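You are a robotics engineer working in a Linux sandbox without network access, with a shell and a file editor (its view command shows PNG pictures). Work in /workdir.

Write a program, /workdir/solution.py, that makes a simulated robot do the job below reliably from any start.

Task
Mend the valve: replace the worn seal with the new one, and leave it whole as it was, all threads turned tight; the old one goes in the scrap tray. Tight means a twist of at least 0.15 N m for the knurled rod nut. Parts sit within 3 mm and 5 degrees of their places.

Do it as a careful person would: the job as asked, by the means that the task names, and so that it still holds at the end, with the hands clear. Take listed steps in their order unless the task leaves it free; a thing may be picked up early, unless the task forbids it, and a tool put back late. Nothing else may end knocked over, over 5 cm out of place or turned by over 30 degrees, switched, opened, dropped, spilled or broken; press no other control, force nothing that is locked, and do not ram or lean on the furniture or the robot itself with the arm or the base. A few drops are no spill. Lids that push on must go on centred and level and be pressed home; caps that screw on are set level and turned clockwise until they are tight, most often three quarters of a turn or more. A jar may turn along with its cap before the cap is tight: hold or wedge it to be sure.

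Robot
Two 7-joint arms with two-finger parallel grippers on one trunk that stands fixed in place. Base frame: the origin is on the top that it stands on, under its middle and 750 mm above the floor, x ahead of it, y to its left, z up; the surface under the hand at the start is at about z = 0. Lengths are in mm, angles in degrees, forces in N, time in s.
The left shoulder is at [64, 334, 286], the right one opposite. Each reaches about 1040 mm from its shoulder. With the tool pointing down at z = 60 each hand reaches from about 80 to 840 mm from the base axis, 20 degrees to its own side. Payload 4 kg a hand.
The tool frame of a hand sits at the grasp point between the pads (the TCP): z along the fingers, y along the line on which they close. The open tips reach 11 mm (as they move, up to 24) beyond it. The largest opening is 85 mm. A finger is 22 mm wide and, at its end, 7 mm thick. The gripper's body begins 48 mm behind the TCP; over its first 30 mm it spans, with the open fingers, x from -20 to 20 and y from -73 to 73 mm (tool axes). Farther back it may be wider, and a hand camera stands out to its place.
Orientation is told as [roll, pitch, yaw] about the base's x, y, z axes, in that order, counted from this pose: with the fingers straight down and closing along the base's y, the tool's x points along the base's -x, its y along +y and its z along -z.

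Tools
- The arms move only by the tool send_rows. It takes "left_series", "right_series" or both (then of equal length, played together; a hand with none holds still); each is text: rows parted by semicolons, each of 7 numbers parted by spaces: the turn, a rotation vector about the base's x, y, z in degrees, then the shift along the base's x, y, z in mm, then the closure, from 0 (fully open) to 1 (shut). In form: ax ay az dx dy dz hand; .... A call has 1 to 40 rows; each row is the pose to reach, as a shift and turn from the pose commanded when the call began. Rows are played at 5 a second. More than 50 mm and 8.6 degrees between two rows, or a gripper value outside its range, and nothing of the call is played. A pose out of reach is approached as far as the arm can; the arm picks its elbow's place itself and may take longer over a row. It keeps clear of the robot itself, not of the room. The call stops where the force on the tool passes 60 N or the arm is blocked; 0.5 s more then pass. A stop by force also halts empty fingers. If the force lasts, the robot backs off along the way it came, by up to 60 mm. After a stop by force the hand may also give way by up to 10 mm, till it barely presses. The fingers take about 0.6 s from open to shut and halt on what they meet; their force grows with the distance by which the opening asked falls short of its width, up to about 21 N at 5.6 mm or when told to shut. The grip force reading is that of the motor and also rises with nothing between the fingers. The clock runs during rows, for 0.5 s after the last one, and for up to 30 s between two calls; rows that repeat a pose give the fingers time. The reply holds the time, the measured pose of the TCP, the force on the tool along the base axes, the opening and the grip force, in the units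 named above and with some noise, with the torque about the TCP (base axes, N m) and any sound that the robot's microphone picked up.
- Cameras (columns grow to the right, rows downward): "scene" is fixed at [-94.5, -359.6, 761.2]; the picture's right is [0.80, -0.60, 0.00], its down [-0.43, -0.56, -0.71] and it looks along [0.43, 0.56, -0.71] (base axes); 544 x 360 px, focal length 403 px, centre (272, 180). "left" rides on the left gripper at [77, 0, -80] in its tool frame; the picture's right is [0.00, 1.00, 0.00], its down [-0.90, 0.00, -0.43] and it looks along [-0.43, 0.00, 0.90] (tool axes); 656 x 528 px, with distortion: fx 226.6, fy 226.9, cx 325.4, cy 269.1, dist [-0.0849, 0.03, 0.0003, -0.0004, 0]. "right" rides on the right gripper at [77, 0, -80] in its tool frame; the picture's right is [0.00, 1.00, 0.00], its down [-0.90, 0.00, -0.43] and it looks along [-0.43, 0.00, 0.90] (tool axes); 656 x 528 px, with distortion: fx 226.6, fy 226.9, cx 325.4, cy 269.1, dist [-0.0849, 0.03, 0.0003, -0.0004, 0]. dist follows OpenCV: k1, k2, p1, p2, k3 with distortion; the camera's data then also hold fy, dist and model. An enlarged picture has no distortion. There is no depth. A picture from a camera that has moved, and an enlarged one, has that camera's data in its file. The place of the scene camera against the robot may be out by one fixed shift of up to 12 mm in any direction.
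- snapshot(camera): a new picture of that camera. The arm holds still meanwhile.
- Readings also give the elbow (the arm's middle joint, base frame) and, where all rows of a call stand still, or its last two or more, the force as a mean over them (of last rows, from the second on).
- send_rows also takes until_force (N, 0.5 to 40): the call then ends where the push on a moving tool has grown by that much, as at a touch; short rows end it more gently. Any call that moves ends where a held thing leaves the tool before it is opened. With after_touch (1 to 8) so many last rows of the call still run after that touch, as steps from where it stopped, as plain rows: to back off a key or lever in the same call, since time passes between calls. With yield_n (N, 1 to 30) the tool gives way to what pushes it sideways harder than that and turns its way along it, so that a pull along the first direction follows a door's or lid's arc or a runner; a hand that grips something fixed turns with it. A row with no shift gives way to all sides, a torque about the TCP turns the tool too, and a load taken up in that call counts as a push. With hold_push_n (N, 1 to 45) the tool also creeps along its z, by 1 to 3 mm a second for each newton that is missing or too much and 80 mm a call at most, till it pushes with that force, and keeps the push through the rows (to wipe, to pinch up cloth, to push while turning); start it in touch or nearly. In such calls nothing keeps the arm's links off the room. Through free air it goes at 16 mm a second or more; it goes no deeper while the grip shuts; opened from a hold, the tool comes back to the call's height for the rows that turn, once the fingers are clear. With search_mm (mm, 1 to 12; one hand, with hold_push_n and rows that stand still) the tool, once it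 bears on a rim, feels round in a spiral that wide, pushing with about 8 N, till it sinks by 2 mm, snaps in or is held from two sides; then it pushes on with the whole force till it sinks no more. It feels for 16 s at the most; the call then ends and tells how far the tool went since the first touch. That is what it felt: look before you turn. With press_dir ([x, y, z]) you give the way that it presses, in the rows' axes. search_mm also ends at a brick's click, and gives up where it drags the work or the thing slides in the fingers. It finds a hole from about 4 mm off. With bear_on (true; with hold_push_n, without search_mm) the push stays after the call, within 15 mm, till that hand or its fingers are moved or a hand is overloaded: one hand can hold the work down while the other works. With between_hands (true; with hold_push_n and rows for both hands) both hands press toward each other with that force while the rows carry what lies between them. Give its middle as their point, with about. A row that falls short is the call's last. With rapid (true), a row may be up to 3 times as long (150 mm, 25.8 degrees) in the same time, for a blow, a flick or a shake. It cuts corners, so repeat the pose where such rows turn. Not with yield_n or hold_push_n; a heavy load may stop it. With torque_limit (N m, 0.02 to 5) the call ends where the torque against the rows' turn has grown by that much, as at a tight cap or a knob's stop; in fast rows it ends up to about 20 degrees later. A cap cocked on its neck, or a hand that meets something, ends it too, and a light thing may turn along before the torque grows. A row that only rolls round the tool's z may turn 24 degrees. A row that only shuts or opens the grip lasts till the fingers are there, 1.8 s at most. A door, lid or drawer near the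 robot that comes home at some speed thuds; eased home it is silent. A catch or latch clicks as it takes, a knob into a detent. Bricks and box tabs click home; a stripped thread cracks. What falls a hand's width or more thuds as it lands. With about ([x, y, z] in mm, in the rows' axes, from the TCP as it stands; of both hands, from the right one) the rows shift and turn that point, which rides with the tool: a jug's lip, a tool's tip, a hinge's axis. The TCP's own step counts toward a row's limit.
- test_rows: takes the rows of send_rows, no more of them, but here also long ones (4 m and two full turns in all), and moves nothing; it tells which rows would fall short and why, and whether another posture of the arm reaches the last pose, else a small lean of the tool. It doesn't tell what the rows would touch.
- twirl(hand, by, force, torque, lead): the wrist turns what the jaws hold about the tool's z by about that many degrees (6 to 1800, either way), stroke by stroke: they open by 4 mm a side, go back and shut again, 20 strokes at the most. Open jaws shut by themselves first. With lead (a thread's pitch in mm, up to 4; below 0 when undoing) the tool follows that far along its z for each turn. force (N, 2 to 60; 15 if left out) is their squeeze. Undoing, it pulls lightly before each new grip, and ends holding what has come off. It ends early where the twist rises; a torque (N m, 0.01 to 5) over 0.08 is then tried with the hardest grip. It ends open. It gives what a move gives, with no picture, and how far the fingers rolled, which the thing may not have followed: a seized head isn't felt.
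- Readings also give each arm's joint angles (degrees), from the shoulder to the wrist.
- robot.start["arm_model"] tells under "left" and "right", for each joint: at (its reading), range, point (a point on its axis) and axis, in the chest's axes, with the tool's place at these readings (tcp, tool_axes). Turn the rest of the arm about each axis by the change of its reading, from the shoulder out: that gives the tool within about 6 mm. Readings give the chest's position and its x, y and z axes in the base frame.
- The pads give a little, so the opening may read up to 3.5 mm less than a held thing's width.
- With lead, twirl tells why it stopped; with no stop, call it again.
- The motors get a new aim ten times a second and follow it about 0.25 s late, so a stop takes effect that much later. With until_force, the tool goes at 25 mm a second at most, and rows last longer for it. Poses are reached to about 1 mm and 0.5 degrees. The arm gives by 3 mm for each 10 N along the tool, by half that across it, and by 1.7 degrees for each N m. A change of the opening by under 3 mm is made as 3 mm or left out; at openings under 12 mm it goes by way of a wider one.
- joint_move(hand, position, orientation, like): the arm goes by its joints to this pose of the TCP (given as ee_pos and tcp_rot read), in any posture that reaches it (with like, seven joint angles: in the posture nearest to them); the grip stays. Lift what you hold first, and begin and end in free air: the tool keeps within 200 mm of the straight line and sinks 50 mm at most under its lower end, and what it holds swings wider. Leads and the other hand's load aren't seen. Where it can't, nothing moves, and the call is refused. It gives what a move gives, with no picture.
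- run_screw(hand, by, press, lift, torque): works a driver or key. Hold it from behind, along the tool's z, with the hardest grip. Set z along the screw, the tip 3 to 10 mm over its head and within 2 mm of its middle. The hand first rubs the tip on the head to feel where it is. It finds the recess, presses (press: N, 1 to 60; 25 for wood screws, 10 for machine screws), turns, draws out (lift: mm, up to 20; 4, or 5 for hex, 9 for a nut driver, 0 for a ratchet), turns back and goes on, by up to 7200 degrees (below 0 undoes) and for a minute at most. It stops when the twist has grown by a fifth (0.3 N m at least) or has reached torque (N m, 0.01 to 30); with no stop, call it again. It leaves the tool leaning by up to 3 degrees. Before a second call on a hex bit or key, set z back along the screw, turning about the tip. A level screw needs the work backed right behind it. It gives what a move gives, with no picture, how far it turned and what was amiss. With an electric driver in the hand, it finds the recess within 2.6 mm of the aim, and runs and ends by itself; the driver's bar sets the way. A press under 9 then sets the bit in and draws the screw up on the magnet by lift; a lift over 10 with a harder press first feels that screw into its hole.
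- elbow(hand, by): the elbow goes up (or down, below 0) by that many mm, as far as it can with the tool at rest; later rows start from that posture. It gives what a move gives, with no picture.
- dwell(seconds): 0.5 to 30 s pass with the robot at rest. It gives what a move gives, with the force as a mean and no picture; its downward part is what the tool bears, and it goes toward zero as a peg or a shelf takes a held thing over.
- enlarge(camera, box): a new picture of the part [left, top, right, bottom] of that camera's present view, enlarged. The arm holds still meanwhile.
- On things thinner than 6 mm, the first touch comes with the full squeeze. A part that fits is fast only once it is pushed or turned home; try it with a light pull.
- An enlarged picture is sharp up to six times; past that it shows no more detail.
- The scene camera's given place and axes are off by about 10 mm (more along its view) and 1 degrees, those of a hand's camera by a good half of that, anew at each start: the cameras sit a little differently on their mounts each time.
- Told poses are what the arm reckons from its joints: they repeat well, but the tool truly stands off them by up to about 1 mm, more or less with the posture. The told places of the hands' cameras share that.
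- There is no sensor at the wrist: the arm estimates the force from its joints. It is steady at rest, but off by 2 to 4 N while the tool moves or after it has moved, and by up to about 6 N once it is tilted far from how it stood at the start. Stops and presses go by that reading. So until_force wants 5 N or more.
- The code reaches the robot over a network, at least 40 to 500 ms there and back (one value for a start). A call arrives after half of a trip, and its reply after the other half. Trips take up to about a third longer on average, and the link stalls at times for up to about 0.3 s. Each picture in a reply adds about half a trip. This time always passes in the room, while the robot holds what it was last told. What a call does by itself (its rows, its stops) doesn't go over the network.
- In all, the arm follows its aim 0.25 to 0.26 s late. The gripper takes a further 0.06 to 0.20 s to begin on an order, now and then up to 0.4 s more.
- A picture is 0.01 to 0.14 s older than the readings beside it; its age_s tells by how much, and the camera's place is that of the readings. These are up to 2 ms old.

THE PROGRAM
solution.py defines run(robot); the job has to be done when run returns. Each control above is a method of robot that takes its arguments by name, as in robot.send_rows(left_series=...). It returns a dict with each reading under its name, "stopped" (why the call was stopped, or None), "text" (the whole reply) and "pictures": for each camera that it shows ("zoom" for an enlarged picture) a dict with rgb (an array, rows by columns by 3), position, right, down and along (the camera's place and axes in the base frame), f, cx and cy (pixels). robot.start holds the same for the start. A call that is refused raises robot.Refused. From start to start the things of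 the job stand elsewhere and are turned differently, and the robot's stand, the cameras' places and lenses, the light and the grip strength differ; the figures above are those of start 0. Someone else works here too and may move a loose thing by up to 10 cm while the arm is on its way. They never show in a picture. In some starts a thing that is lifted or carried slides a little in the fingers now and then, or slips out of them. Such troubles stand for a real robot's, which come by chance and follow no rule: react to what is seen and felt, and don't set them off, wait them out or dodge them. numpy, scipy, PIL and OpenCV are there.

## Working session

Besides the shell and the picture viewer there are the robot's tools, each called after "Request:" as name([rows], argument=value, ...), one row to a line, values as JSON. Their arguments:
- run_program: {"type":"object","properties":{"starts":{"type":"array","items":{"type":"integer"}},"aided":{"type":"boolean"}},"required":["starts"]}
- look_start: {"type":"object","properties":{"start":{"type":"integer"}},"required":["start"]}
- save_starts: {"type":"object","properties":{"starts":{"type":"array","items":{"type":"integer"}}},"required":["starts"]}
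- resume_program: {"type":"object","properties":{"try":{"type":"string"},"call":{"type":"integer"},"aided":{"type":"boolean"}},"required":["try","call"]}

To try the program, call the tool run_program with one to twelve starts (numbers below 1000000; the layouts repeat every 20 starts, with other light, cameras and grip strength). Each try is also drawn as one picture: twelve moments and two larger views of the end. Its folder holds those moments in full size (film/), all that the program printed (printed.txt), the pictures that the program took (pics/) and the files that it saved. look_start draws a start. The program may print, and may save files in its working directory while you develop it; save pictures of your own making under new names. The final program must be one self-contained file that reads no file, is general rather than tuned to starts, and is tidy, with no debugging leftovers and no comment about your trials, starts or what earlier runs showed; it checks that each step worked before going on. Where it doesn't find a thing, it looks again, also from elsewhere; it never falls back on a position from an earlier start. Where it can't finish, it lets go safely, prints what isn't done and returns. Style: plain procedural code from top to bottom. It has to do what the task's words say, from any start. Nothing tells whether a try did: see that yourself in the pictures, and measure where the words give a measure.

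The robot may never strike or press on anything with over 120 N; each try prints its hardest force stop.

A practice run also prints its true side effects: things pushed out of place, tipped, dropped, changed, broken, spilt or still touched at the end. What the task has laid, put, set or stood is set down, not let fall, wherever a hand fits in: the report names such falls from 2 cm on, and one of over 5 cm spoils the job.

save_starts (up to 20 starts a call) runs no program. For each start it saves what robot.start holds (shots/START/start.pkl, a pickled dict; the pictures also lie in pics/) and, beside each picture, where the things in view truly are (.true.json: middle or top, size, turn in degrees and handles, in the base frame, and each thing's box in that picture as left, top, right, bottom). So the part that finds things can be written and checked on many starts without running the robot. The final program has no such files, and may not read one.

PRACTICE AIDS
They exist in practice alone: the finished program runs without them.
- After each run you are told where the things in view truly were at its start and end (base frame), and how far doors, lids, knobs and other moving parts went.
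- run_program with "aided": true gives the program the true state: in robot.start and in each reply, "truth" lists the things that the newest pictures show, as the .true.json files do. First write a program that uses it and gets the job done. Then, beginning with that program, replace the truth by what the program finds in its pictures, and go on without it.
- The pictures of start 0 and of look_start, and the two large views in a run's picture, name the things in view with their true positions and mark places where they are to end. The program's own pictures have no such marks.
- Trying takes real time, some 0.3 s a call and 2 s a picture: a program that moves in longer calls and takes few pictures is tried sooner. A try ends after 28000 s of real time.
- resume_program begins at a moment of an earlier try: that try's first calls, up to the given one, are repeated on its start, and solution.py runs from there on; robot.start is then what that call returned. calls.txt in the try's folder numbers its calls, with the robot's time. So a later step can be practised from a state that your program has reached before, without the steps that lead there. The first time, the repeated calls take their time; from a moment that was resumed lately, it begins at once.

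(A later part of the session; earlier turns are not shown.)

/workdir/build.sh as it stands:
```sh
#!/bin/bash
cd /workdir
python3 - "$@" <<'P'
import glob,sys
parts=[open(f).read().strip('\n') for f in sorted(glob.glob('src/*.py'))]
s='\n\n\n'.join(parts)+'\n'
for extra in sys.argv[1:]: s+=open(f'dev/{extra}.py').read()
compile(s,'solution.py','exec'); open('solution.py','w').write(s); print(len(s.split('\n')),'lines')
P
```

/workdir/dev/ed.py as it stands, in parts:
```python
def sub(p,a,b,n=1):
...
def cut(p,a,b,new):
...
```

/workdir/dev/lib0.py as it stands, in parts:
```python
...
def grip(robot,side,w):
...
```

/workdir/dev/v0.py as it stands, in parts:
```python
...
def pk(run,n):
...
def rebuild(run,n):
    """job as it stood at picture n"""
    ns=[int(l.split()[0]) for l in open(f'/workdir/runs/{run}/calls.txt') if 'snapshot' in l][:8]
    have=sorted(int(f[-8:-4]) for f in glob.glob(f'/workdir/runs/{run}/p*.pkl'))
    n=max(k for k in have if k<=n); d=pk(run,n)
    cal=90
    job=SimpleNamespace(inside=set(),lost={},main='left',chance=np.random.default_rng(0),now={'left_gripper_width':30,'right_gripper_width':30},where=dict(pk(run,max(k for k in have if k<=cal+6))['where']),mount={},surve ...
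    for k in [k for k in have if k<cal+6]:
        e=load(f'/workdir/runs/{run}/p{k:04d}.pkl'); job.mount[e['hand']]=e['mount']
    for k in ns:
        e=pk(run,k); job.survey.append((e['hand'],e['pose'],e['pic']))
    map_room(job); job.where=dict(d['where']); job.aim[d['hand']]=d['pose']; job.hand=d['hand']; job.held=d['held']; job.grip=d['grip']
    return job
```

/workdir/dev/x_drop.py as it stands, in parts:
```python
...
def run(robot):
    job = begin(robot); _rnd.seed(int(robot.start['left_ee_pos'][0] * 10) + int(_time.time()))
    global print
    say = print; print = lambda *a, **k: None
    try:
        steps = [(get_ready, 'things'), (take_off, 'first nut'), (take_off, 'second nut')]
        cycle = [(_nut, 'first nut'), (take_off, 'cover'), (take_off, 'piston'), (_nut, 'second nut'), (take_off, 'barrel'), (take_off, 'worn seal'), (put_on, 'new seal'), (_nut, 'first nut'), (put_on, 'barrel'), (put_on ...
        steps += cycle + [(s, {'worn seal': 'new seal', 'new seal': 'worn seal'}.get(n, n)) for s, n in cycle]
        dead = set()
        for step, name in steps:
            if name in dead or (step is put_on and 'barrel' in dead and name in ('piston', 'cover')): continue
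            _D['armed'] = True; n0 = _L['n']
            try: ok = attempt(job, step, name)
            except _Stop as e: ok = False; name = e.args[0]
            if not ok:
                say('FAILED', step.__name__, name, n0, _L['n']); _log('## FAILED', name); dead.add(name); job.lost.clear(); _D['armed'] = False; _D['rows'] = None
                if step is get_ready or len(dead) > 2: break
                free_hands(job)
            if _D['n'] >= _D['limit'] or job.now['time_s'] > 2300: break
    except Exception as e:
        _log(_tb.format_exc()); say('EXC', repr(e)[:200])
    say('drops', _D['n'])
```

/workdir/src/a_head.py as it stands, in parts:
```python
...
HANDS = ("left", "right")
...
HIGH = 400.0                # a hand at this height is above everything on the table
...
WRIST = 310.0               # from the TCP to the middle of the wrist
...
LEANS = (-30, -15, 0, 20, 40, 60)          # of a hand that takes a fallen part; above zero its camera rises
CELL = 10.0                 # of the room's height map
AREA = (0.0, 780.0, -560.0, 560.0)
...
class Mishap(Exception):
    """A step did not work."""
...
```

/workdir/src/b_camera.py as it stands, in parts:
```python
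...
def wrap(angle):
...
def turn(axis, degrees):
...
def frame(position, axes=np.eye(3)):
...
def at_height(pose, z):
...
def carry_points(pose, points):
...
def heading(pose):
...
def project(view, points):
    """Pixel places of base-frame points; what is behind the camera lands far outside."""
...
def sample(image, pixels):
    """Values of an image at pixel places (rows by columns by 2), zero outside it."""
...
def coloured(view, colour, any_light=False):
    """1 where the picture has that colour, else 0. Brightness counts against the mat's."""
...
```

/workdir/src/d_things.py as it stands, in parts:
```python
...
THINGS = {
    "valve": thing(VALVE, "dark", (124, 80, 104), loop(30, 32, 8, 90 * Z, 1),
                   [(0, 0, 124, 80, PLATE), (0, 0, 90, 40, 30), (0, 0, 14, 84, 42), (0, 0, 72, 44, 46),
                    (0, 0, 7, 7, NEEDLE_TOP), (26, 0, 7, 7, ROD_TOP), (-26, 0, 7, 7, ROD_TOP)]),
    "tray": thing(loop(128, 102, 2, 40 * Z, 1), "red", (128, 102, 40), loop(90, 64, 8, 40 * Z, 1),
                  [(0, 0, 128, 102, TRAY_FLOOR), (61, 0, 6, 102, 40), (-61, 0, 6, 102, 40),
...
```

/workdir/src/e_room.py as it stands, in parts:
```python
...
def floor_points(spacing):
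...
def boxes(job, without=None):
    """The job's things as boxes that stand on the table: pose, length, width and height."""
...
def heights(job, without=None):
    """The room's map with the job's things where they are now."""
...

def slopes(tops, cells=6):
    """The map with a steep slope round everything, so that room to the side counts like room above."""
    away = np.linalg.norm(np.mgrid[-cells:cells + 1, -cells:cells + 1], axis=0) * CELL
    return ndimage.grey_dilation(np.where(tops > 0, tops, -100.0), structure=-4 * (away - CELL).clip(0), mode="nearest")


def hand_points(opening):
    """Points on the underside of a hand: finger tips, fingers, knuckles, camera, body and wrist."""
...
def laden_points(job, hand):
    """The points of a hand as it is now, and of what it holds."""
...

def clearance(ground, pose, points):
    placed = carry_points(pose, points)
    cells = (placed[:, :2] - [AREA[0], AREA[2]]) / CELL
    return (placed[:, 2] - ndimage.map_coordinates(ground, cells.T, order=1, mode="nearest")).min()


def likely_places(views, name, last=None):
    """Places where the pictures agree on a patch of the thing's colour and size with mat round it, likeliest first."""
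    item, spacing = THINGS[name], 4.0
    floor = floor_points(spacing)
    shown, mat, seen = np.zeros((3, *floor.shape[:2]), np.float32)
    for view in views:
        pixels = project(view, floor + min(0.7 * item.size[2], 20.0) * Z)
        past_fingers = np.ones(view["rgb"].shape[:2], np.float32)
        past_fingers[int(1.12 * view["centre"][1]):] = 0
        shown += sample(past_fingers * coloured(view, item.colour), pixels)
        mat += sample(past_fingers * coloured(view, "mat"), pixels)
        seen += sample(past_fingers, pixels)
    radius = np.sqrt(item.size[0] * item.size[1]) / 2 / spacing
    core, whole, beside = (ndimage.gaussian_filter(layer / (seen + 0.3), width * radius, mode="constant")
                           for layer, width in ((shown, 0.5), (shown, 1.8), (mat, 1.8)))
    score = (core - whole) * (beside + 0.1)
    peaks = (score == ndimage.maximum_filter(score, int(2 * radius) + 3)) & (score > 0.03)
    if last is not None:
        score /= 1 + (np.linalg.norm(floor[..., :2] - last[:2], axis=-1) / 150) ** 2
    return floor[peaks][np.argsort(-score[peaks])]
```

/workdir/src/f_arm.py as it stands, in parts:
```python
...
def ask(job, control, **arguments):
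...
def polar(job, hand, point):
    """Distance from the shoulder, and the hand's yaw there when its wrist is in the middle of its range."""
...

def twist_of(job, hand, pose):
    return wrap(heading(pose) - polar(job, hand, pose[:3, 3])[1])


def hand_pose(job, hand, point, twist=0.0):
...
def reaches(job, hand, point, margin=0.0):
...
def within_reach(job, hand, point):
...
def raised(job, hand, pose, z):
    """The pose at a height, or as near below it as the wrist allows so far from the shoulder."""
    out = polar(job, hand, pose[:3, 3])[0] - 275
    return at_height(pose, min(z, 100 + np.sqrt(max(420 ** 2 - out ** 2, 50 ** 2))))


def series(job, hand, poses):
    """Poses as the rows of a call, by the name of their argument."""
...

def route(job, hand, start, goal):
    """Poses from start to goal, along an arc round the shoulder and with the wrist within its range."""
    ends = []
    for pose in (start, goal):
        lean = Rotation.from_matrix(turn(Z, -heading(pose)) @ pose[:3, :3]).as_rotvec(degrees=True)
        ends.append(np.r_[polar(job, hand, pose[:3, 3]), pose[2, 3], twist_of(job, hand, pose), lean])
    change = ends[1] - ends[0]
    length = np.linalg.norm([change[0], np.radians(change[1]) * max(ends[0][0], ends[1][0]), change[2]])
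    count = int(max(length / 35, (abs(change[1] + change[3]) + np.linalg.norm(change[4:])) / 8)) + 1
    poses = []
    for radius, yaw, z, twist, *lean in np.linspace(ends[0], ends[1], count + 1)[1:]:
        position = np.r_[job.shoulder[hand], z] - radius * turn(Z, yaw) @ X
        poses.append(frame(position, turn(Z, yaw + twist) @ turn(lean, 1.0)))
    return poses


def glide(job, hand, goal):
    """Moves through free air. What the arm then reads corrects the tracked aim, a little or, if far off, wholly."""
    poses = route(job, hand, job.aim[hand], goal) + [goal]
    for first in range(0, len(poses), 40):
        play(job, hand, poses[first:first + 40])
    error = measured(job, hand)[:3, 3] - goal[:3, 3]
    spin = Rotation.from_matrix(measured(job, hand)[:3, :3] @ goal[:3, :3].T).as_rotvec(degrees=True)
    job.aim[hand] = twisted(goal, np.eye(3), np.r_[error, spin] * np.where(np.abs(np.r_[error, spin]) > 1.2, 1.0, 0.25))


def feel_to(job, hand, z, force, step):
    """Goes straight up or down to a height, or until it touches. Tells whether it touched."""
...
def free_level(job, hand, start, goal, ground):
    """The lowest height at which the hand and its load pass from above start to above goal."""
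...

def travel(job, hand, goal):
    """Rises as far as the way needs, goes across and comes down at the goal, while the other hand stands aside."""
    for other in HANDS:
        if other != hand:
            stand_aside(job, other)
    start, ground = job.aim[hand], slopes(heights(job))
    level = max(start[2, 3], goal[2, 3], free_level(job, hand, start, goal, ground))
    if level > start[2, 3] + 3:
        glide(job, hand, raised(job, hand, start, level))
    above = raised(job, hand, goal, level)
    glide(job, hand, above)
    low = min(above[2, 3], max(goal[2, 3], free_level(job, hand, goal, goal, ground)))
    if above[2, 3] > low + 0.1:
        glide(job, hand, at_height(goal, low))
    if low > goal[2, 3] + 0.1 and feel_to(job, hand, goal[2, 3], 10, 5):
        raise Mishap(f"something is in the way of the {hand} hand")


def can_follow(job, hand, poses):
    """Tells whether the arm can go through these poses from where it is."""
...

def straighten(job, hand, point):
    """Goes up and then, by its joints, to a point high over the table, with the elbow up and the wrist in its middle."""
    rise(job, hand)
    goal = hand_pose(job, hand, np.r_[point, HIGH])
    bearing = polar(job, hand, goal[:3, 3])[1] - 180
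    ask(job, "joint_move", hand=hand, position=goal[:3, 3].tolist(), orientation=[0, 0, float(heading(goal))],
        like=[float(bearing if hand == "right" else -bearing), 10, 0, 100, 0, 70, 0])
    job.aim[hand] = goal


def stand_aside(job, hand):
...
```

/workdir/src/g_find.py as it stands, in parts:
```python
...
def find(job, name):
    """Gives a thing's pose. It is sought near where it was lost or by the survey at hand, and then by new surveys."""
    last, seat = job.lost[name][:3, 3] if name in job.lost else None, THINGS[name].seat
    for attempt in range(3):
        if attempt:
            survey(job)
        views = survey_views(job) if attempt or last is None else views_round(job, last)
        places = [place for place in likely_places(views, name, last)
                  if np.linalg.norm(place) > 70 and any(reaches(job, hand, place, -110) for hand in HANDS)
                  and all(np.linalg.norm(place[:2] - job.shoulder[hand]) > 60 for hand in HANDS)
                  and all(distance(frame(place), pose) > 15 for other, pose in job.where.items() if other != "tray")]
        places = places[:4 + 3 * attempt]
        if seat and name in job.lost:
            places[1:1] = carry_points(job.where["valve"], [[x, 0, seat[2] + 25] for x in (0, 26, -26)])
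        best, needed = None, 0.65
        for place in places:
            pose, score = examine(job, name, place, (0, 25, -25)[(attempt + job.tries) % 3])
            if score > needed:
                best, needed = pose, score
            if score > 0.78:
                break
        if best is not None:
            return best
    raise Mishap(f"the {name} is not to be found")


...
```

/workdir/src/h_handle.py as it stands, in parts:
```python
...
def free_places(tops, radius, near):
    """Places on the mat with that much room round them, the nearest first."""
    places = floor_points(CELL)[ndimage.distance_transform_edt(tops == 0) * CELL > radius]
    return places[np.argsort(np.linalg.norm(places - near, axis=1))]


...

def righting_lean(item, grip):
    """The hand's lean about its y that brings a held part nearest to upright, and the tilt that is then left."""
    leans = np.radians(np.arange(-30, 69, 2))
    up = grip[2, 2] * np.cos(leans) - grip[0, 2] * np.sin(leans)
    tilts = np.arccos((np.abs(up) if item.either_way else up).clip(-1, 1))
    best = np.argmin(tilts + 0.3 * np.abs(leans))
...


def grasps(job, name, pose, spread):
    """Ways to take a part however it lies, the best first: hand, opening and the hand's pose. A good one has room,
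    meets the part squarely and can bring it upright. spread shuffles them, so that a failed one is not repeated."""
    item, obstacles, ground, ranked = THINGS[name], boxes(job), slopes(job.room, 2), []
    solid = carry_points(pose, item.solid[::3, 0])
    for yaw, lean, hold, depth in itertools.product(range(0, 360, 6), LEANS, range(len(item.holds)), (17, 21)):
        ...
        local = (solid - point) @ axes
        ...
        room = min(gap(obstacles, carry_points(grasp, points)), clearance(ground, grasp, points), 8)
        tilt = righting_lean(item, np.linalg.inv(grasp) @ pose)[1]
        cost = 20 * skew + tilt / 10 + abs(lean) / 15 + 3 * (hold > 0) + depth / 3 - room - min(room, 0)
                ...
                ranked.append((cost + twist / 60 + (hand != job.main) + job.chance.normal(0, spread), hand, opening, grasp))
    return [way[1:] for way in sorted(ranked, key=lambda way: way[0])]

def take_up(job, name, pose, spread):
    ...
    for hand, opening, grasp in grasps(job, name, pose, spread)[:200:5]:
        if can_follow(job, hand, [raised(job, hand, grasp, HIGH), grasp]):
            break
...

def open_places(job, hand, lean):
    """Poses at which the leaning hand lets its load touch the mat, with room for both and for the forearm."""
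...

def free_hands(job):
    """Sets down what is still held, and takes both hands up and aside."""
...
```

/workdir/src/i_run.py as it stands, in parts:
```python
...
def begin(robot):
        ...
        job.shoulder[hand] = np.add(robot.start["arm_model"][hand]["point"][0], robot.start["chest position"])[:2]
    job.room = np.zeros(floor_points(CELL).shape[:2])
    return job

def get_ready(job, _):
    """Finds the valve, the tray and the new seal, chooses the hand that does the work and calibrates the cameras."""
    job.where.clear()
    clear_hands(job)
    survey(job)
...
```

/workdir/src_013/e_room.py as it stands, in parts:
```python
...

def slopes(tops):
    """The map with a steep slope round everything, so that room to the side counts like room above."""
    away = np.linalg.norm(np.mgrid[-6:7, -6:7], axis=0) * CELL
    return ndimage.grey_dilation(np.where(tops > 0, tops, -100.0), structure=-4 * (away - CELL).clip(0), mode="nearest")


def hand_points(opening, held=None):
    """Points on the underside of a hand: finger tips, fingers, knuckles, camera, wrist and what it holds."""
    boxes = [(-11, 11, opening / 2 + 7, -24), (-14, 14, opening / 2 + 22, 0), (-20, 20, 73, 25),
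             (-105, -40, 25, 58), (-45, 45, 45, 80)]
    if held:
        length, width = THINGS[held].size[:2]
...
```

View /tmp/m.png

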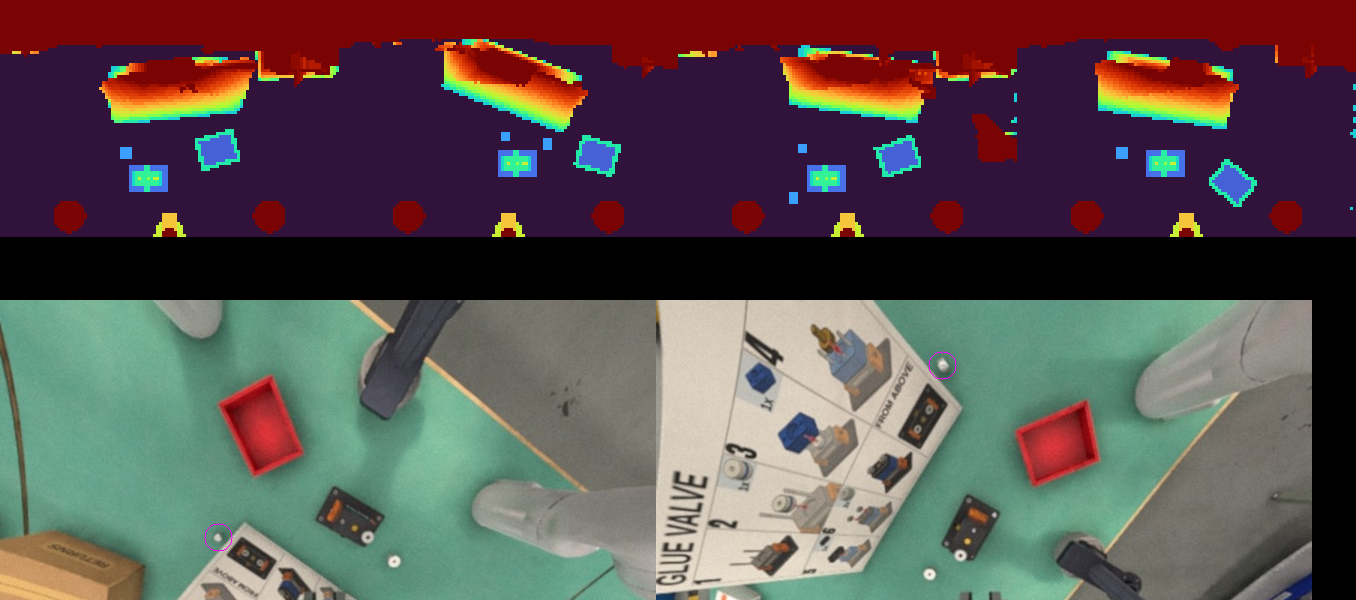

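```bash
cd /workdir && python3 - <<'E'
exec(open('dev/ed.py').read())
A='src/f_arm.py'
sub(A,'''def twist_of(job, hand, pose):
    return wrap(heading(pose) - polar(job, hand, pose[:3, 3])[1])
''','''def wrist_of(pose):
    return carry_points(pose, WRIST * Z)


def twist_of(job, hand, pose):
    return wrap(heading(pose) - polar(job, hand, wrist_of(pose))[1])
''')
sub(A,'out = polar(job, hand, pose[:3, 3])[0] - 275','out = polar(job, hand, wrist_of(pose))[0] - 275')
cut(A,'def route','def glide','''def route(job, hand, start, goal):
    """Poses from start to goal. The wrist goes along an arc round the shoulder and turns within its range."""
    ends = []
    for pose in (start, goal):
        lean = Rotation.from_matrix(turn(Z, -heading(pose)) @ pose[:3, :3]).as_rotvec(degrees=True)
        ends.append(np.r_[polar(job, hand, wrist_of(pose)), pose[2, 3], twist_of(job, hand, pose), lean])
    change = ends[1] - ends[0]
    length = np.linalg.norm([change[0], np.radians(change[1]) * max(ends[0][0], ends[1][0]), change[2]])
    spin = abs(change[1] + change[3]) + np.linalg.norm(change[4:])
    swing = WRIST * np.radians(np.linalg.norm(change[4:]) + spin * np.sqrt(1 - min(start[2, 2], goal[2, 2], 1) ** 2))
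    poses = []
    for radius, yaw, z, twist, *lean in np.linspace(ends[0], ends[1], int(max((length + swing) / 35, spin / 8)) + 2)[1:]:
        axes = turn(Z, yaw + twist) @ turn(lean, 1.0)
        poses.append(frame([*(job.shoulder[hand] - (radius * turn(Z, yaw) @ X + WRIST * axes[:, 2])[:2]), z], axes))
    return poses


''')
cut(A,'def travel','def straighten','''def way_over(job, hand, goal):
    """The poses above the hand and above a goal between which it clears everything."""
    start = job.aim[hand]
    level = max(start[2, 3], goal[2, 3], free_level(job, hand, start, goal, slopes(heights(job))))
    return raised(job, hand, start, level), raised(job, hand, goal, level)


def travel(job, hand, goal):
    """Rises as far as the way needs, goes across and comes down at the goal, while the other hand stands aside."""
    for other in HANDS:
        if other != hand:
            stand_aside(job, other)
    lifted, above = way_over(job, hand, goal)
    if lifted[2, 3] > job.aim[hand][2, 3] + 3:
        glide(job, hand, lifted)
    glide(job, hand, above)
    low = min(above[2, 3], max(goal[2, 3], free_level(job, hand, goal, goal, slopes(heights(job)))))
    if above[2, 3] > low + 0.1:
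        glide(job, hand, at_height(goal, low))
    if low > goal[2, 3] + 0.1 and feel_to(job, hand, goal[2, 3], 10, 5):
        raise Mishap(f"something is in the way of the {hand} hand")


def can_travel(job, hand, goal):
    """Tells whether the arm gets to a goal from above, and up from it again."""
    poses = [job.aim[hand], *way_over(job, hand, at_height(goal, goal[2, 3] + 50)), goal, raised(job, hand, goal, 200)]
    way = [pose for start, end in zip(poses, poses[1:]) for pose in route(job, hand, start, end)]
    way = way[::-(len(way) // 40 + 1)][::-1]
    return "every row is in reach" in ask(job, "test_rows", **series(job, hand, way))["text"]


def rise(job, hand):
    """Goes straight up and then, if need be, to where it can point down from above everything."""
    start = job.aim[hand]
    leaning = start[2, 2] < 0.99
    if not leaning or start[2, 3] < 140:
        glide(job, hand, raised(job, hand, start, 200 if leaning else HIGH))
    if leaning or job.aim[hand][2, 3] < HIGH - 10:
        nearer = within_reach(job, hand, np.r_[start[:2, 3], HIGH])
        glide(job, hand, hand_pose(job, hand, nearer, twist_of(job, hand, start)))


''')
E_='src/e_room.py'
sub(E_,'''def slopes(tops, cells=6):
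    """The map with a steep slope round everything, so that room to the side counts like room above."""
    away = np.linalg.norm(np.mgrid[-cells:cells + 1, -cells:cells + 1], axis=0) * CELL
    return ndimage.grey_dilation(np.where(tops > 0, tops, -100.0), structure=-4 * (away - CELL).clip(0), mode="nearest")
''','''def slopes(tops):
    """The map with a steep slope round everything, so that room to the side counts like room above."""
    away = np.linalg.norm(np.mgrid[-3:4, -3:4], axis=0) * CELL
    return ndimage.grey_dilation(np.where(tops > 0, tops, -100.0), footprint=away < 3.3 * CELL,
                                 structure=-4 * (away - CELL).clip(0), mode="nearest")


def height_at(tops, points):
    cells = (points[..., :2] - [AREA[0], AREA[2]]) / CELL
    return ndimage.map_coordinates(tops, np.moveaxis(cells, -1, 0), order=1, mode="nearest")
''')
cut(E_,'def clearance','    radius = np.sqrt(item.size','''def clearance(ground, pose, points):
    placed = carry_points(pose, points)
    return (placed[:, 2] - height_at(ground, placed)).min()


def likely_places(job, views, name, last=None):
    """Places where the pictures agree on a patch of the thing's colour and size with mat round it, likeliest first.
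    What the fingers or the rest of the room hide does not count."""
    item, spacing = THINGS[name], 4.0
    floor = floor_points(spacing)
    points = floor + min(0.7 * item.size[2], 20.0) * Z
    shown, mat, seen = np.zeros((3, *floor.shape[:2]), np.float32)
    for view in views:
        pixels, past_fingers = project(view, points), np.ones(view["rgb"].shape[:2], np.float32)
        past_fingers[int(1.12 * view["centre"][1]):] = 0
        rays = np.linspace(points, (points + view["pose"][:3, 3]) / 2, 16)
        in_sight = sample(past_fingers, pixels) * (rays[..., 2] > height_at(job.room, rays)).all(0)
        shown += in_sight * sample(coloured(view, item.colour), pixels)
        mat += in_sight * sample(coloured(view, "mat"), pixels)
        seen += in_sight
''')
G='src/g_find.py'
sub(G,'likely_places(views, name, last)','likely_places(job, views, name, last)')
sub(G,'            if score > needed:\n','            if score > needed and height_at(job.room, pose[None, :3, 3])[0] < 40:\n')
sub('src/i_run.py','    job.where.clear()\n','    job.where, job.room = {}, np.zeros(floor_points(CELL).shape[:2])\n')
sub('src/i_run.py','    job.room = np.zeros(floor_points(CELL).shape[:2])\n    return job','    return job')
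sub('src/i_run.py','survey=[],\n                          aim={}','survey=[],\n                          room=None, aim={}')
H='src/h_handle.py'
cut(H,'def righting_lean','def grasps','''def righting_lean(item, grip, most):
    """The hand's lean about its y, up to most, that brings a held part nearest to upright, and the tilt then left."""
    leans = np.radians(np.arange(-30, TIPPING + 1, 2).clip(-most, most))
    up = grip[2, 2] * np.cos(leans) - grip[0, 2] * np.sin(leans)
    tilts = np.arccos((np.abs(up) if item.either_way else up).clip(-1, 1))
    best = np.argmin(tilts + 0.3 * np.abs(leans))
    return np.degrees([leans[best], tilts[best]])


def open_places(job, hand, points, lean):
    """Poses at which the leaning hand brings its lowest point down on the mat, with room for it and for the forearm.
    First come those that both hands reach, from the valve outwards."""
    tops, lean = heights(job), frame([0, 0, 0], turn(Y, lean))
    ground, level = slopes(tops), -carry_points(lean, points)[:, 2].min()
    places = [place for place in free_places(tops, 60, job.where["valve"][:3, 3])[job.tries::3] if reaches(job, hand, place, 40)]
    for place in sorted(places, key=lambda place: not all(reaches(job, each, place, 20) for each in HANDS)):
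        for twist in (-45, 45, 0, -20, 20, -70, 70):
            goal = hand_pose(job, hand, place + level * Z, twist) @ lean
            forearm = np.linspace(wrist_of(goal) - 60 * Z, [*job.shoulder[hand], 750], 12)[:6]
            if (reaches(job, hand, wrist_of(goal), 10) and abs(twist_of(job, hand, goal)) < 120
                    and min(clearance(ground, goal, points), clearance(ground, np.eye(4), forearm)) > 10):
                yield goal


''')
sub(H,'''    item, obstacles, ground, ranked = THINGS[name], boxes(job), slopes(job.room, 2), []
''','''    item, obstacles, ground, ranked = THINGS[name], boxes(job), slopes(job.room), []
    most = {hand: TIPPING * (next(open_places(job, hand, hand_points(50), TIPPING), None) is not None) for hand in HANDS}
''')
cut(H,'        tilt = righting_lean(item, np.linalg.inv(grasp)','    return [way[1:]','''        cost = 20 * skew + abs(lean) / 15 + 3 * (hold > 0) + depth / 3 - room - min(room, 0) + job.chance.normal(0, spread)
        for hand in HANDS:
            twist, tilt = abs(twist_of(job, hand, grasp)), righting_lean(item, np.linalg.inv(grasp) @ pose, most[hand])[1]
            if twist < 165 and reaches(job, hand, wrist_of(grasp), -10):
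                ranked.append((cost + tilt / 10 + twist / 60 + (hand != job.main), hand, opening, grasp))
''')
sub(H,'can_follow(job, hand, [raised(job, hand, grasp, HIGH), grasp])','can_travel(job, hand, grasp)')
cut(H,'def open_places(job, hand, lean)','def free_hands','''def landings(job, hand):
    """Poses at which to set the held part down: as nearly upright as can be, and carried no higher than need be."""
    start, ground = job.aim[hand], slopes(heights(job))
    for most in (TIPPING, 40, 0):
        lean = righting_lean(THINGS[job.held], job.grip, most)[0]
        goals = itertools.islice(open_places(job, hand, laden_points(job, hand), lean), 0, 120, 3)
        yield from sorted(goals, key=lambda goal: max(150, free_level(job, hand, start, goal, ground)) // 50)[:15]


def lay_down(job, hand):
    """Lifts the held part, however it sits in the fingers, and sets it down in the open. One that sticks is left."""
    start = job.aim[hand]
    level = raised(job, hand, start, min(200, free_level(job, hand, start, start, slopes(heights(job)))))[2, 3]
    if level > start[2, 3] and feel_to(job, hand, level, 25, 4):
        return
    goal = next((goal for goal in landings(job, hand) if can_travel(job, hand, goal)), None)
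    if goal is None:
        raise Mishap(f"there is no room to set the {job.held} down")
    travel(job, hand, at_height(goal, goal[2, 3] + 50))
    if not feel_to(job, hand, goal[2, 3] + 12, 8, 5):
        feel_to(job, hand, goal[2, 3] - 3, 7, 2)


''')
sub('src/a_head.py','CELL = 10.0','TIPPING = 68                # how far a hand leans at most to set a part down\nCELL = 10.0')
E
grep -n "slopes(.*, 2)" src/*.py; ./build.sh; python3 dev/lint.py | grep -v "shadow\|unused local"
cat > /tmp/a.py <<'E'
exec(open('/workdir/dev/v0.py').read())
def views(run,n,k): 
    have=sorted(int(f[-8:-4]) for f in glob.glob(f'/workdir/runs/{run}/p*.pkl')); return [pk(run,h)['view'] for h in have if h>n][:k]
job=rebuild('019_start31',160); t0=time.time()
print(likely_places(job,views('019_start31',148,3),'first nut',np.array([242,13,0]))[:8,:2].tolist(),time.time()-t0)
print(likely_places(job,views('019_start31',197,8),'first nut',np.array([242,13,0]))[:8,:2].tolist(),time.time()-t0)
for run,n in (('019_start27',879),('019_start28',828),('019_start29',364),('019_start31',160)):
    job=rebuild(run,n); job.main='left'
    for hand in HANDS:
        t0=time.time(); P=list(open_places(job,hand,hand_points(50),68)); print(run,hand,len(P),[(p[:2,3].round().tolist(),round(twist_of(job,hand,p))) for p in P[:60:20]],'%.1f'%(time.time()-t0))
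# row sizes of routes
rng=np.random.default_rng(0); worst=[0,0]
for _ in range(500):
    a,b=[hand_pose(job,'left',[rng.uniform(200,500),rng.uniform(-100,200),rng.uniform(20,400)],rng.uniform(-100,100))@frame([0,0,0],turn(Y,rng.choice([0,-30,68]))) for _ in 'ab']
    R=[a]+route(job,'left',a,b); assert np.allclose(R[-1],b,atol=1e-6)
    for p,q in zip(R,R[1:]): worst=np.maximum(worst,[np.linalg.norm((p-q)[:3,3]),np.degrees(Rotation.from_matrix(p[:3,:3]@q[:3,:3].T).magnitude())])
print(worst)
E
python3 /tmp/a.py
```

```text
1367 lines
unused ['NUT', 'NUT_BELOW', 'SEAL', 'run']
long [257, 264, 385, 697, 745, 872, 982]
[[208.0, 16.0], [272.0, 208.0], [272.0, 16.0], [268.0, 128.0], [416.0, -168.0], [180.0, -72.0], [104.0, 188.0], [176.0, 228.0]] 1.4210989475250244
[[208.0, 16.0], [272.0, 216.0], [208.0, 128.0], [272.0, 16.0], [416.0, -164.0], [172.0, -72.0], [256.0, -136.0], [156.0, 124.0]] 2.6455140113830566
019_start27 left 225 [([0.0, -160.0], -104), ([450.0, 400.0], -113), ([380.0, 460.0], -118)] 0.2
019_start27 right 98 [([390.0, -290.0], 120), ([390.0, -470.0], 117), ([360.0, -510.0], 118)] 0.1
019_start28 left 553 [([290.0, 90.0], -119), ([390.0, 130.0], -93), ([420.0, 230.0], -115)] 0.2
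019_start28 right 164 [([340.0, 110.0], -102), ([70.0, 160.0], 104), ([170.0, 270.0], 71)] 0.2
019_start29 left 388 [([310.0, -20.0], -87), ([420.0, 300.0], -116), ([440.0, 320.0], 95)] 0.2
019_start29 right 0 [] 0.1
019_start31 left 228 [([400.0, 370.0], -118), ([480.0, 380.0], -88), ([490.0, 400.0], -87)] 0.1
019_start31 right 85 [([370.0, -200.0], 119), ([440.0, -250.0], 113), ([480.0, -270.0], 88)] 0.1
[34.28588509  7.9828446 ]
```

```bash
cd /workdir && python3 - <<'E'
exec(open('dev/ed.py').read())
sub('src/g_find.py','places[:4 + 3 * attempt]','places[:7 + 2 * attempt]')
sub('src/h_handle.py','''    """Places on the mat with that much room round them, the nearest first."""
    places = floor_points(CELL)[ndimage.distance_transform_edt(tops == 0) * CELL > radius]
''','''    """Places on the mat, in front of the robot, with that much room round them: the nearest first."""
    floor = floor_points(CELL)
    places = floor[(ndimage.distance_transform_edt(tops == 0) * CELL > radius) & (floor[..., 0] > 60)]
''')
sub('dev/x_drop.py',"job.now['time_s'] > 2300","job.now['time_s'] > 2600")
E
./build.sh hook x_drop
```

```text
1507 lines
```

Request:
run_program(starts=[27,28,29,31,32,19], aided=true)

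```text
start 27: the program ran to its end; ended at 2331 s after 1068 calls; force stops 0; side effects: gv worn seal was dropped, not set down; picture: runs/020_start27/film.png
truly, at the start (base frame, mm): new seal middle [275.0, 146.0, 7.0], turned 147.0 degrees; air barrel middle [190.0, 72.0, 60.0], turned -90.0 degrees; brass piston middle [190.0, 72.0, 76.0], turned -90.0 degrees; end cover middle [190.0, 72.0, 82.0], turned -90.0 degrees; knurled rod nut middle [190.0, 98.0, 97.0], turned -90.0 degrees; knurled rod nut middle [190.0, 46.0, 97.0], turned -90.0 degrees; scrap tray top [285.0, -161.0, 4.0], turned -74.0 degrees; valve leaflet middle [485.0, -18.0, 133.0], turned -84.0 degrees; scrap tray middle [285.0, -161.0, 20.0], turned -74.0 degrees
truly, at the end (base frame, mm): air barrel middle [190.0, 72.0, 60.0], turned 90.0 degrees; brass piston middle [280.0, -31.0, 15.0], turned -2.0 degrees; end cover middle [241.0, 200.0, 8.0], turned -108.0 degrees; knurled rod nut middle [290.0, 120.0, 7.0], turned 133.0 degrees; knurled rod nut middle [100.0, 130.0, 7.0], turned -157.0 degrees; worn seal middle [333.0, 33.0, 7.0], turned -5.0 degrees; scrap tray top [285.0, -161.0, 4.0], turned -74.0 degrees; valve leaflet middle [493.0, -21.0, 133.0], turned -86.0 degrees; scrap tray middle [285.0, -161.0, 20.0], turned -74.0 degrees
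drops 16

start 28: the program ran to its end; ended at 2800 s after 1230 calls; force stops 0; side effects: gv nut2 on the floor; picture: runs/020_start28/film.png
truly, at the start (base frame, mm): new seal middle [303.0, -128.0, 7.0], turned -178.0 degrees; air barrel middle [240.0, -28.0, 60.0], turned -90.0 degrees; brass piston middle [240.0, -28.0, 76.0], turned -90.0 degrees; end cover middle [240.0, -28.0, 82.0], turned -90.0 degrees; knurled rod nut middle [240.0, -2.0, 97.0], turned -90.0 degrees; knurled rod nut middle [240.0, -54.0, 97.0], turned -90.0 degrees; scrap tray top [267.0, -295.0, 4.0], turned -106.0 degrees; valve leaflet middle [509.0, -17.0, 133.0], turned -111.0 degrees; scrap tray middle [267.0, -295.0, 20.0], turned -106.0 degrees; supply carton middle [665.0, -508.0, 55.0], turned -87.0 degrees
truly, at the end (base frame, mm): air barrel middle [240.0, -28.0, 60.0], turned -90.0 degrees; brass piston middle [240.0, -28.0, 76.0], turned -180.0 degrees; end cover middle [350.0, 30.0, 8.0], turned 24.0 degrees; knurled rod nut middle [150.0, -70.0, 7.0], turned -61.0 degrees; worn seal middle [241.0, -140.0, 7.0], turned -136.0 degrees; scrap tray top [267.0, -295.0, 4.0], turned -106.0 degrees; valve leaflet middle [509.0, -17.0, 133.0], turned -111.0 degrees; scrap tray middle [267.0, -295.0, 20.0], turned -106.0 degrees
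FAILED _nut second nut 594 740
drops 12

start 29: the program ran to its end; ended at 2703 s after 1167 calls; force stops 0; side effects: none; picture: runs/020_start29/film.png
truly, at the start (base frame, mm): new seal middle [127.0, 179.0, 7.0], turned 139.0 degrees; air barrel middle [190.0, 72.0, 60.0], turned -90.0 degrees; brass piston middle [190.0, 72.0, 76.0], turned -90.0 degrees; end cover middle [190.0, 72.0, 82.0], turned -90.0 degrees; knurled rod nut middle [190.0, 98.0, 97.0], turned -90.0 degrees; knurled rod nut middle [190.0, 46.0, 97.0], turned -90.0 degrees; scrap tray top [261.0, -170.0, 4.0], turned -72.0 degrees; valve leaflet middle [505.0, -33.0, 133.0], turned -98.0 degrees; scrap tray middle [261.0, -170.0, 20.0], turned -72.0 degrees
truly, at the end (base frame, mm): air barrel middle [190.0, 72.0, 60.0], turned -90.0 degrees; end cover middle [190.0, 72.0, 82.0], turned 90.0 degrees; knurled rod nut middle [281.0, 70.0, 7.0], turned 113.0 degrees; knurled rod nut middle [190.0, -40.0, 7.0], turned -107.0 degrees; worn seal middle [260.0, -40.0, 7.0], turned -121.0 degrees; scrap tray top [261.0, -170.0, 4.0], turned -72.0 degrees; valve leaflet middle [511.0, -34.0, 133.0], turned -98.0 degrees; scrap tray middle [261.0, -170.0, 20.0], turned -72.0 degrees; supply carton middle [615.0, -408.0, 55.0], turned -87.0 degrees
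drops 14

start 31: the program ran to its end; ended at 2632 s after 1181 calls; force stops 0; side effects: gv nut1 on the floor; picture: runs/020_start31/film.png
truly, at the start (base frame, mm): new seal middle [274.0, 212.0, 7.0], turned -11.0 degrees; air barrel middle [240.0, 72.0, 60.0], turned -90.0 degrees; brass piston middle [240.0, 72.0, 76.0], turned -90.0 degrees; end cover middle [240.0, 72.0, 82.0], turned -90.0 degrees; knurled rod nut middle [240.0, 98.0, 97.0], turned -90.0 degrees; knurled rod nut middle [240.0, 46.0, 97.0], turned -90.0 degrees; scrap tray top [175.0, -152.0, 4.0], turned -129.0 degrees; valve leaflet middle [486.0, 68.0, 133.0], turned -99.0 degrees; scrap tray middle [175.0, -152.0, 20.0], turned -129.0 degrees; parts box middle [690.0, 542.0, 23.0], turned -97.0 degrees
truly, at the end (base frame, mm): new seal middle [240.0, 72.0, 49.0], turned -151.0 degrees; air barrel middle [240.0, 72.0, 60.0], turned 90.0 degrees; brass piston middle [240.0, 72.0, 76.0], turned 169.0 degrees; end cover middle [240.0, 72.0, 82.0], turned 90.0 degrees; knurled rod nut middle [250.0, -40.0, 7.0], turned 46.0 degrees; worn seal middle [149.0, 0.0, 7.0], turned -26.0 degrees; scrap tray top [178.0, -222.0, 4.0], turned -142.0 degrees; valve leaflet middle [518.0, 50.0, 133.0], turned -96.0 degrees; scrap tray middle [178.0, -222.0, 20.0], turned -142.0 degrees
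FAILED _nut second nut 564 720
drops 13

start 32: the program ran to its end; ended at 2658 s after 1224 calls; force stops 0; side effects: none; picture: runs/020_start32/film.png
truly, at the start (base frame, mm): new seal middle [230.0, 177.0, 7.0], turned -143.0 degrees; air barrel middle [240.0, 22.0, 60.0], turned -90.0 degrees; brass piston middle [240.0, 22.0, 76.0], turned -90.0 degrees; end cover middle [240.0, 22.0, 82.0], turned -90.0 degrees; knurled rod nut middle [240.0, 48.0, 97.0], turned -90.0 degrees; knurled rod nut middle [240.0, -4.0, 97.0], turned -90.0 degrees; scrap tray top [301.0, -184.0, 4.0], turned -58.0 degrees; valve leaflet middle [563.0, 91.0, 133.0], turned -77.0 degrees; scrap tray middle [301.0, -184.0, 20.0], turned -58.0 degrees
truly, at the end (base frame, mm): 
FAILED _nut second nut 540 667
drops 16

start 19: the program ran to its end; ended at 8078 s after 3547 calls; force stops 0; side effects: none; picture: runs/020_start19/film.png
truly, at the start (base frame, mm): new seal middle [304.0, 84.0, 7.0], turned 4.0 degrees; air barrel middle [240.0, -28.0, 60.0], turned -90.0 degrees; brass piston middle [240.0, -28.0, 76.0], turned -90.0 degrees; end cover middle [240.0, -28.0, 82.0], turned -90.0 degrees; knurled rod nut middle [240.0, -2.0, 97.0], turned -90.0 degrees; knurled rod nut middle [240.0, -54.0, 97.0], turned -90.0 degrees; scrap tray top [291.0, -174.0, 4.0], turned -91.0 degrees; valve leaflet middle [569.0, -84.0, 133.0], turned -92.0 degrees; scrap tray middle [291.0, -174.0, 20.0], turned -91.0 degrees
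truly, at the end (base frame, mm): new seal middle [370.0, 757.0, 14.0], turned -74.0 degrees; air barrel middle [161.0, -160.0, 14.0], turned -49.0 degrees; brass piston middle [140.0, -70.0, 15.0], turned -23.0 degrees; end cover middle [352.0, 165.0, 8.0], turned 13.0 degrees; knurled rod nut middle [151.0, 40.0, 7.0], turned 114.0 degrees; knurled rod nut middle [331.0, -20.0, 7.0], turned 71.0 degrees; worn seal middle [220.0, 80.0, 7.0], turned -117.0 degrees; scrap tray top [291.0, -174.0, 4.0], turned -91.0 degrees
FAILED put_on new seal 699 3545
drops 8
```

```bash
cd /workdir; for d in runs/020_*; do echo "== $d"; dev/drops.sh $(basename $d) | cut -c1-700; done
```

```text
== runs/020_start19

[143] 1 first nut at -8 90 21: S(2 110 7 t0) =ok
[225] 2 second nut at -23 -3 143: S(-467 160 11 t90) T365(l w22 lean-15) S(-123 164 7 t0) =ok
[400] 3 first nut at 22 15 146: S(36 217 11 t90) T431(l w14 lean60) S(2 107 11 t90) T464(r w22 lean-15) S(-232 146 7 t0) =ok
[515] 4 cover at 36 -95 146: S(44 -84 8 t0) T544(l w44 lean-0) S(-192 112 8 t0) =ok
[576] 5 piston at 0 -0 159: =inside
[614] 6 second nut at -124 164 146: S(-123 161 7 t0) =ok
[671] 7 worn seal at -0 -0 122: =inside
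[709] 8 new seal at -27 21 149: !722:new seal is not between the fingers S(-0 0 41 t11) T789(MISS w5 lean-15) S(1 -1 39 t13) T855(MISS w5 lean-15) S(1 -0 41 t13) T930(MISS w5 lean-15) S(1 -1 38 t13) T1001(MISS w5 lean-15) S(1 -1 38 t12) T1047(MISS w5 lean-15) S(1 -1 38 t13) T1118(MISS w5 lean-15) S(1 -1 37 t12) T1190(MISS w5 lean-0) S(1 -1 38 t13) T1255(MISS w5 lean-15) !1261:new seal does not stay upright !1269:new seal is not between the fingers S(0 -1 39 t13) T1312(MISS w5 lean-15) S(0 -1 40 t13) T1358(MISS w5 lean-0) S(0 -1 41 t13) T1391(MISS w5 lean-0) S(1 -1 39 t13) T1435(MISS w5 lean0) S(0 -1 39 t13) T1480(MISS w5 lean20) S(-0 0 43 t13) T1550(MISS w5 lean0) S(0 -1 39 t13) T1594(MISS w
== runs/020_start27

[137] 1 first nut at 21 54 143: S(90 120 7 t0) =ok
[215] 2 second nut at -25 4 143: =inside
[256] 3 first nut at 90 120 146: S(92 114 7 t0) =ok
[311] 4 piston at -0 0 159: =inside
[349] 5 second nut at 22 91 146: S(35 88 7 t0) =ok
[392] 6 barrel at -158 110 127: S(-135 131 22 t90) T421(r w70 lean-0) S(116 114 22 t90) T462(l w70 lean-15) S(-183 192 14 t0) =ok
[496] 7 worn seal at 82 91 125: S(39 143 7 t0) =ok !520:new seal is not between the fingers S(-36 141 7 t0) =ok
[548] 8 new seal at -0 0 110: =inside
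[576] 9 first nut at -43 -69 146: S(-71 -20 10 t30) T604(r w22 lean-0) S(-95 101 7 t0) =ok
[657] 10 barrel at -139 132 151: S(-66 158 35 t90) T686(l w44 lean20) S(214 -149 14 t0) =ok
[755] 11 piston at 122 0 129: S(113 30 11 t115) T783(l w30 lean-15) S(-299 250 15 t0) =ok
[857] 12 cover at -0 0 116: =inside
[884] 13 first nut at -58 -89 116: S(10 -80 7 t0) T913(r w22 lean-0) S(132 -12 7 t0) =ok
[960] 14 cover at -0 0 142: =inside
[1000] 15 piston at -48 100 37: S(102 90 14 t0) =ok
[1033] 16 second nut at 18 84 146: S(-41 128 7 t0) =ok
== runs/020_start28

[138] 1 first nut at -6 35 143: S(-18 72 7 t180) T166(l w22 lean-15) S(59 -101 11 t90) T202(l w22 lean-0) S(68 -99 7 t0) =ok
[285] 2 second nut at -29 13 144: S(-19 53 7 t180) T315(l w22 lean-30) S(115 -64 11 t90) T351(r w22 lean20) S(125 -10 7 t0) =ok
[385] 3 first nut at 34 -25 146: !396:does not show in its place S(8 -107 7 t180) T420(r w22 lean0) !425:right hand stopped:  26 (right hand): the held S(440 -155 11 t90) T454(l w22 lean-15) S(83 -110 7 t0) =ok =ok
[502] 4 cover at 0 -0 146: !513:cover does not show in its place S(-1 2 105 t11) T543(l w44 lean0) S(57 -110 8 t0) =ok
[576] 5 piston at 68 90 112: S(73 89 14 t0) =ok
[604] 6 second nut at 26 -11 146: UNFOUND@732 **FAILED@740**
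[752] 7 barrel at 0 0 124: =inside
[787] 8 worn seal at -0 0 107: =inside
[828] 9 new seal at 0 0 96: =inside
[856] 10 first nut at -15 48 146: S(76 171 7 t180) T885(r w22 lean-15) S(288 -137 11 t90) T919(l w22 lean-15) S(154 -96 7 t0) =ok !954:left hand stopped:  4 (left hand): the held th S(104 -32 7 t180) T982(l w22 lean0) S(166 -152 11 t90) T1017(l w22 lean20) S(156 -105 7 t0) =ok
[1070] 11 barrel at -0 0 132: =inside
[1098] 12 piston at 66 82 159: S(119 101 11 t115) T1128(l w30 lean0) S(137 -56 14 t0) =ok ! S(167 -94 11 t115) T1189(l w30 lean-15) S(226 -132 15 t0) =ok
== runs/020_start29

[150] 1 first nut at -2 -90 51: S(69 -59 7 t0) =ok
[232] 2 second nut at -2 -89 40: S(9 -113 11 t90) T264(r w22 lean-15) S(132 -143 7 t0) =ok
[297] 3 first nut at 69 -59 146: S(8 -180 7 t0) =ok
[341] 4 cover at -68 -85 146: S(-62 -149 8 t0) =ok
[368] 5 piston at 68 -90 88: S(72 -82 14 t0) =ok
[394] 6 second nut at 132 -143 146: S(152 -137 7 t180) T422(l w22 lean-30) S(84 -159 11 t90) T457(l w22 lean-15) S(93 -158 7 t0) =ok !489:is not between the fingers S(85 -209 7 t0) T515(l w22 lean-0) S(-129 -1 7 t0) =ok
[567] 7 barrel at -152 81 40: S(37 -161 14 t0) =ok
[596] 8 worn seal at 0 0 107: =inside
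[637] 9 new seal at 129 -54 78: S(131 -50 7 t0) =ok
[702] 10 first nut at -6 5 146: S(74 166 7 t180) T733(l w22 lean-30) S(124 -185 11 t90) T769(l w22 lean20) S(141 -177 7 t0) =ok
[819] 11 barrel at -1 0 151: !830:barrel does not show in its place S(-131 -171 14 t0) T854(l w44 lean-0) S(40 -159 14 t0) =ok
[904] 12 piston at 45 -58 159: S(40 -84 15 t0) =ok
[948] 13 cover at 0 0 146: !959:cover does not show in its place S(1 -201 8 t0) T1012(l w70 lean0) S(8 -107 8 t0) =ok
[1061] 14 first nut at -54 19 146: S(-97 25 7 t180) T1089(l w22 lean-15) S(-30 -130 11 t90) T1126(l w22 lean-15) S(-26 -130 7 t0) =ok
== runs/020_start31

[141] 1 first nut at 82 2 144: S(110 18 7 t180) T171(l w21 lean-30) S(-256 170 11 t90) T241(l w21 lean0) S(-267 121 7 t0) =ok
[323] 2 second nut at -1 4 143: S(-3 3 97 t3) T357(l w21 lean-0) S(71 -102 7 t0) =ok
[394] 3 first nut at 51 2 146: S(53 1 17 t90) T424(l w21 lean0) S(-268 155 7 t0) =ok
[475] 4 cover at -167 95 146: S(-153 100 8 t0) T503(l w44 lean0) S(259 61 8 t0) =ok
[535] 5 piston at -0 -0 140: =inside
[574] 6 second nut at 10 -27 146: !585:does not show in its place UNFOUND@711 **FAILED@720**
[733] 7 barrel at -13 13 151: S(-75 99 14 t180) T762(r w44 lean-30) S(261 160 35 t90) T799(r w44 lean40) S(295 150 14 t0) =ok
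[831] 8 worn seal at -0 0 134: =inside
[874] 9 new seal at -98 70 73: S(-98 72 7 t0) =ok
[917] 10 first nut at 56 2 146: S(158 20 7 t180) T946(l w22 lean-0) S(-397 179 11 t90) T983(l w22 lean-15) S(-275 157 7 t0) =ok
[1033] 11 barrel at 0 0 169: !1044:barrel does not show in its place S(187 -68 26 t90) T1074(l w75 lean-0) S(-269 160 14 t0) =ok
[1131] 12 piston at 0 -0 132: =inside
[1162] 13 cover at -0 -0 116: !1163:left hand stopped:  3 (left hand): the held th =inside
== runs/020_start32

[134] 1 first nut at 7 62 143: S(21 155 7 t180) T163(r w22 lean-30) S(-133 119 11 t90) T200(r w22 lean-15) S(-123 118 7 t0) =ok
[275] 2 second nut at -24 11 143: S(-35 50 11 t150) T304(r w22 lean-15) S(-8 98 7 t180) T340(r w22 lean-15) S(290 215 11 t90) T376(r w22 lean-15) S(210 277 7 t0) =ok
[411] 3 first nut at -123 118 146: S(-124 118 7 t0) =ok
[453] 4 cover at -24 -46 146: S(-145 -254 8 t0) =ok
[511] 5 piston at 0 -0 159: =inside
[551] 6 second nut at 209 276 228: UNFOUND@660 **FAILED@667**
[680] 7 barrel at -64 86 151: S(-66 63 18 t5) T708(r w44 lean-0) S(-97 89 14 t0) =ok
[739] 8 worn seal at 62 90 149: S(57 90 7 t0) =ok
[767] 9 new seal at -61 1 149: !778:new seal does not show in its place S(-175 -10 7 t0) =ok
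[853] 10 piston at 0 -0 121: S(-18 110 14 t0) =ok
[904] 11 cover at 1 -0 135: =inside
[949] 12 cover at -48 -120 34: S(-118 51 8 t0) =ok
[993] 13 barrel at -0 0 140: =inside
[1029] 14 new seal at 0 0 114: =inside
[1067] 15 worn seal at 40 69 149: !1078:worn seal does not show in its place S(48 75 7 t0) =ok
[1118] 16 first nut at -16 85 146: S(-7 56 7 t180) T1146(r w22 lean-0) S(474 177 11 t90) T1182(r w22 lean-15) S(430 158 7 t0) =ok
```

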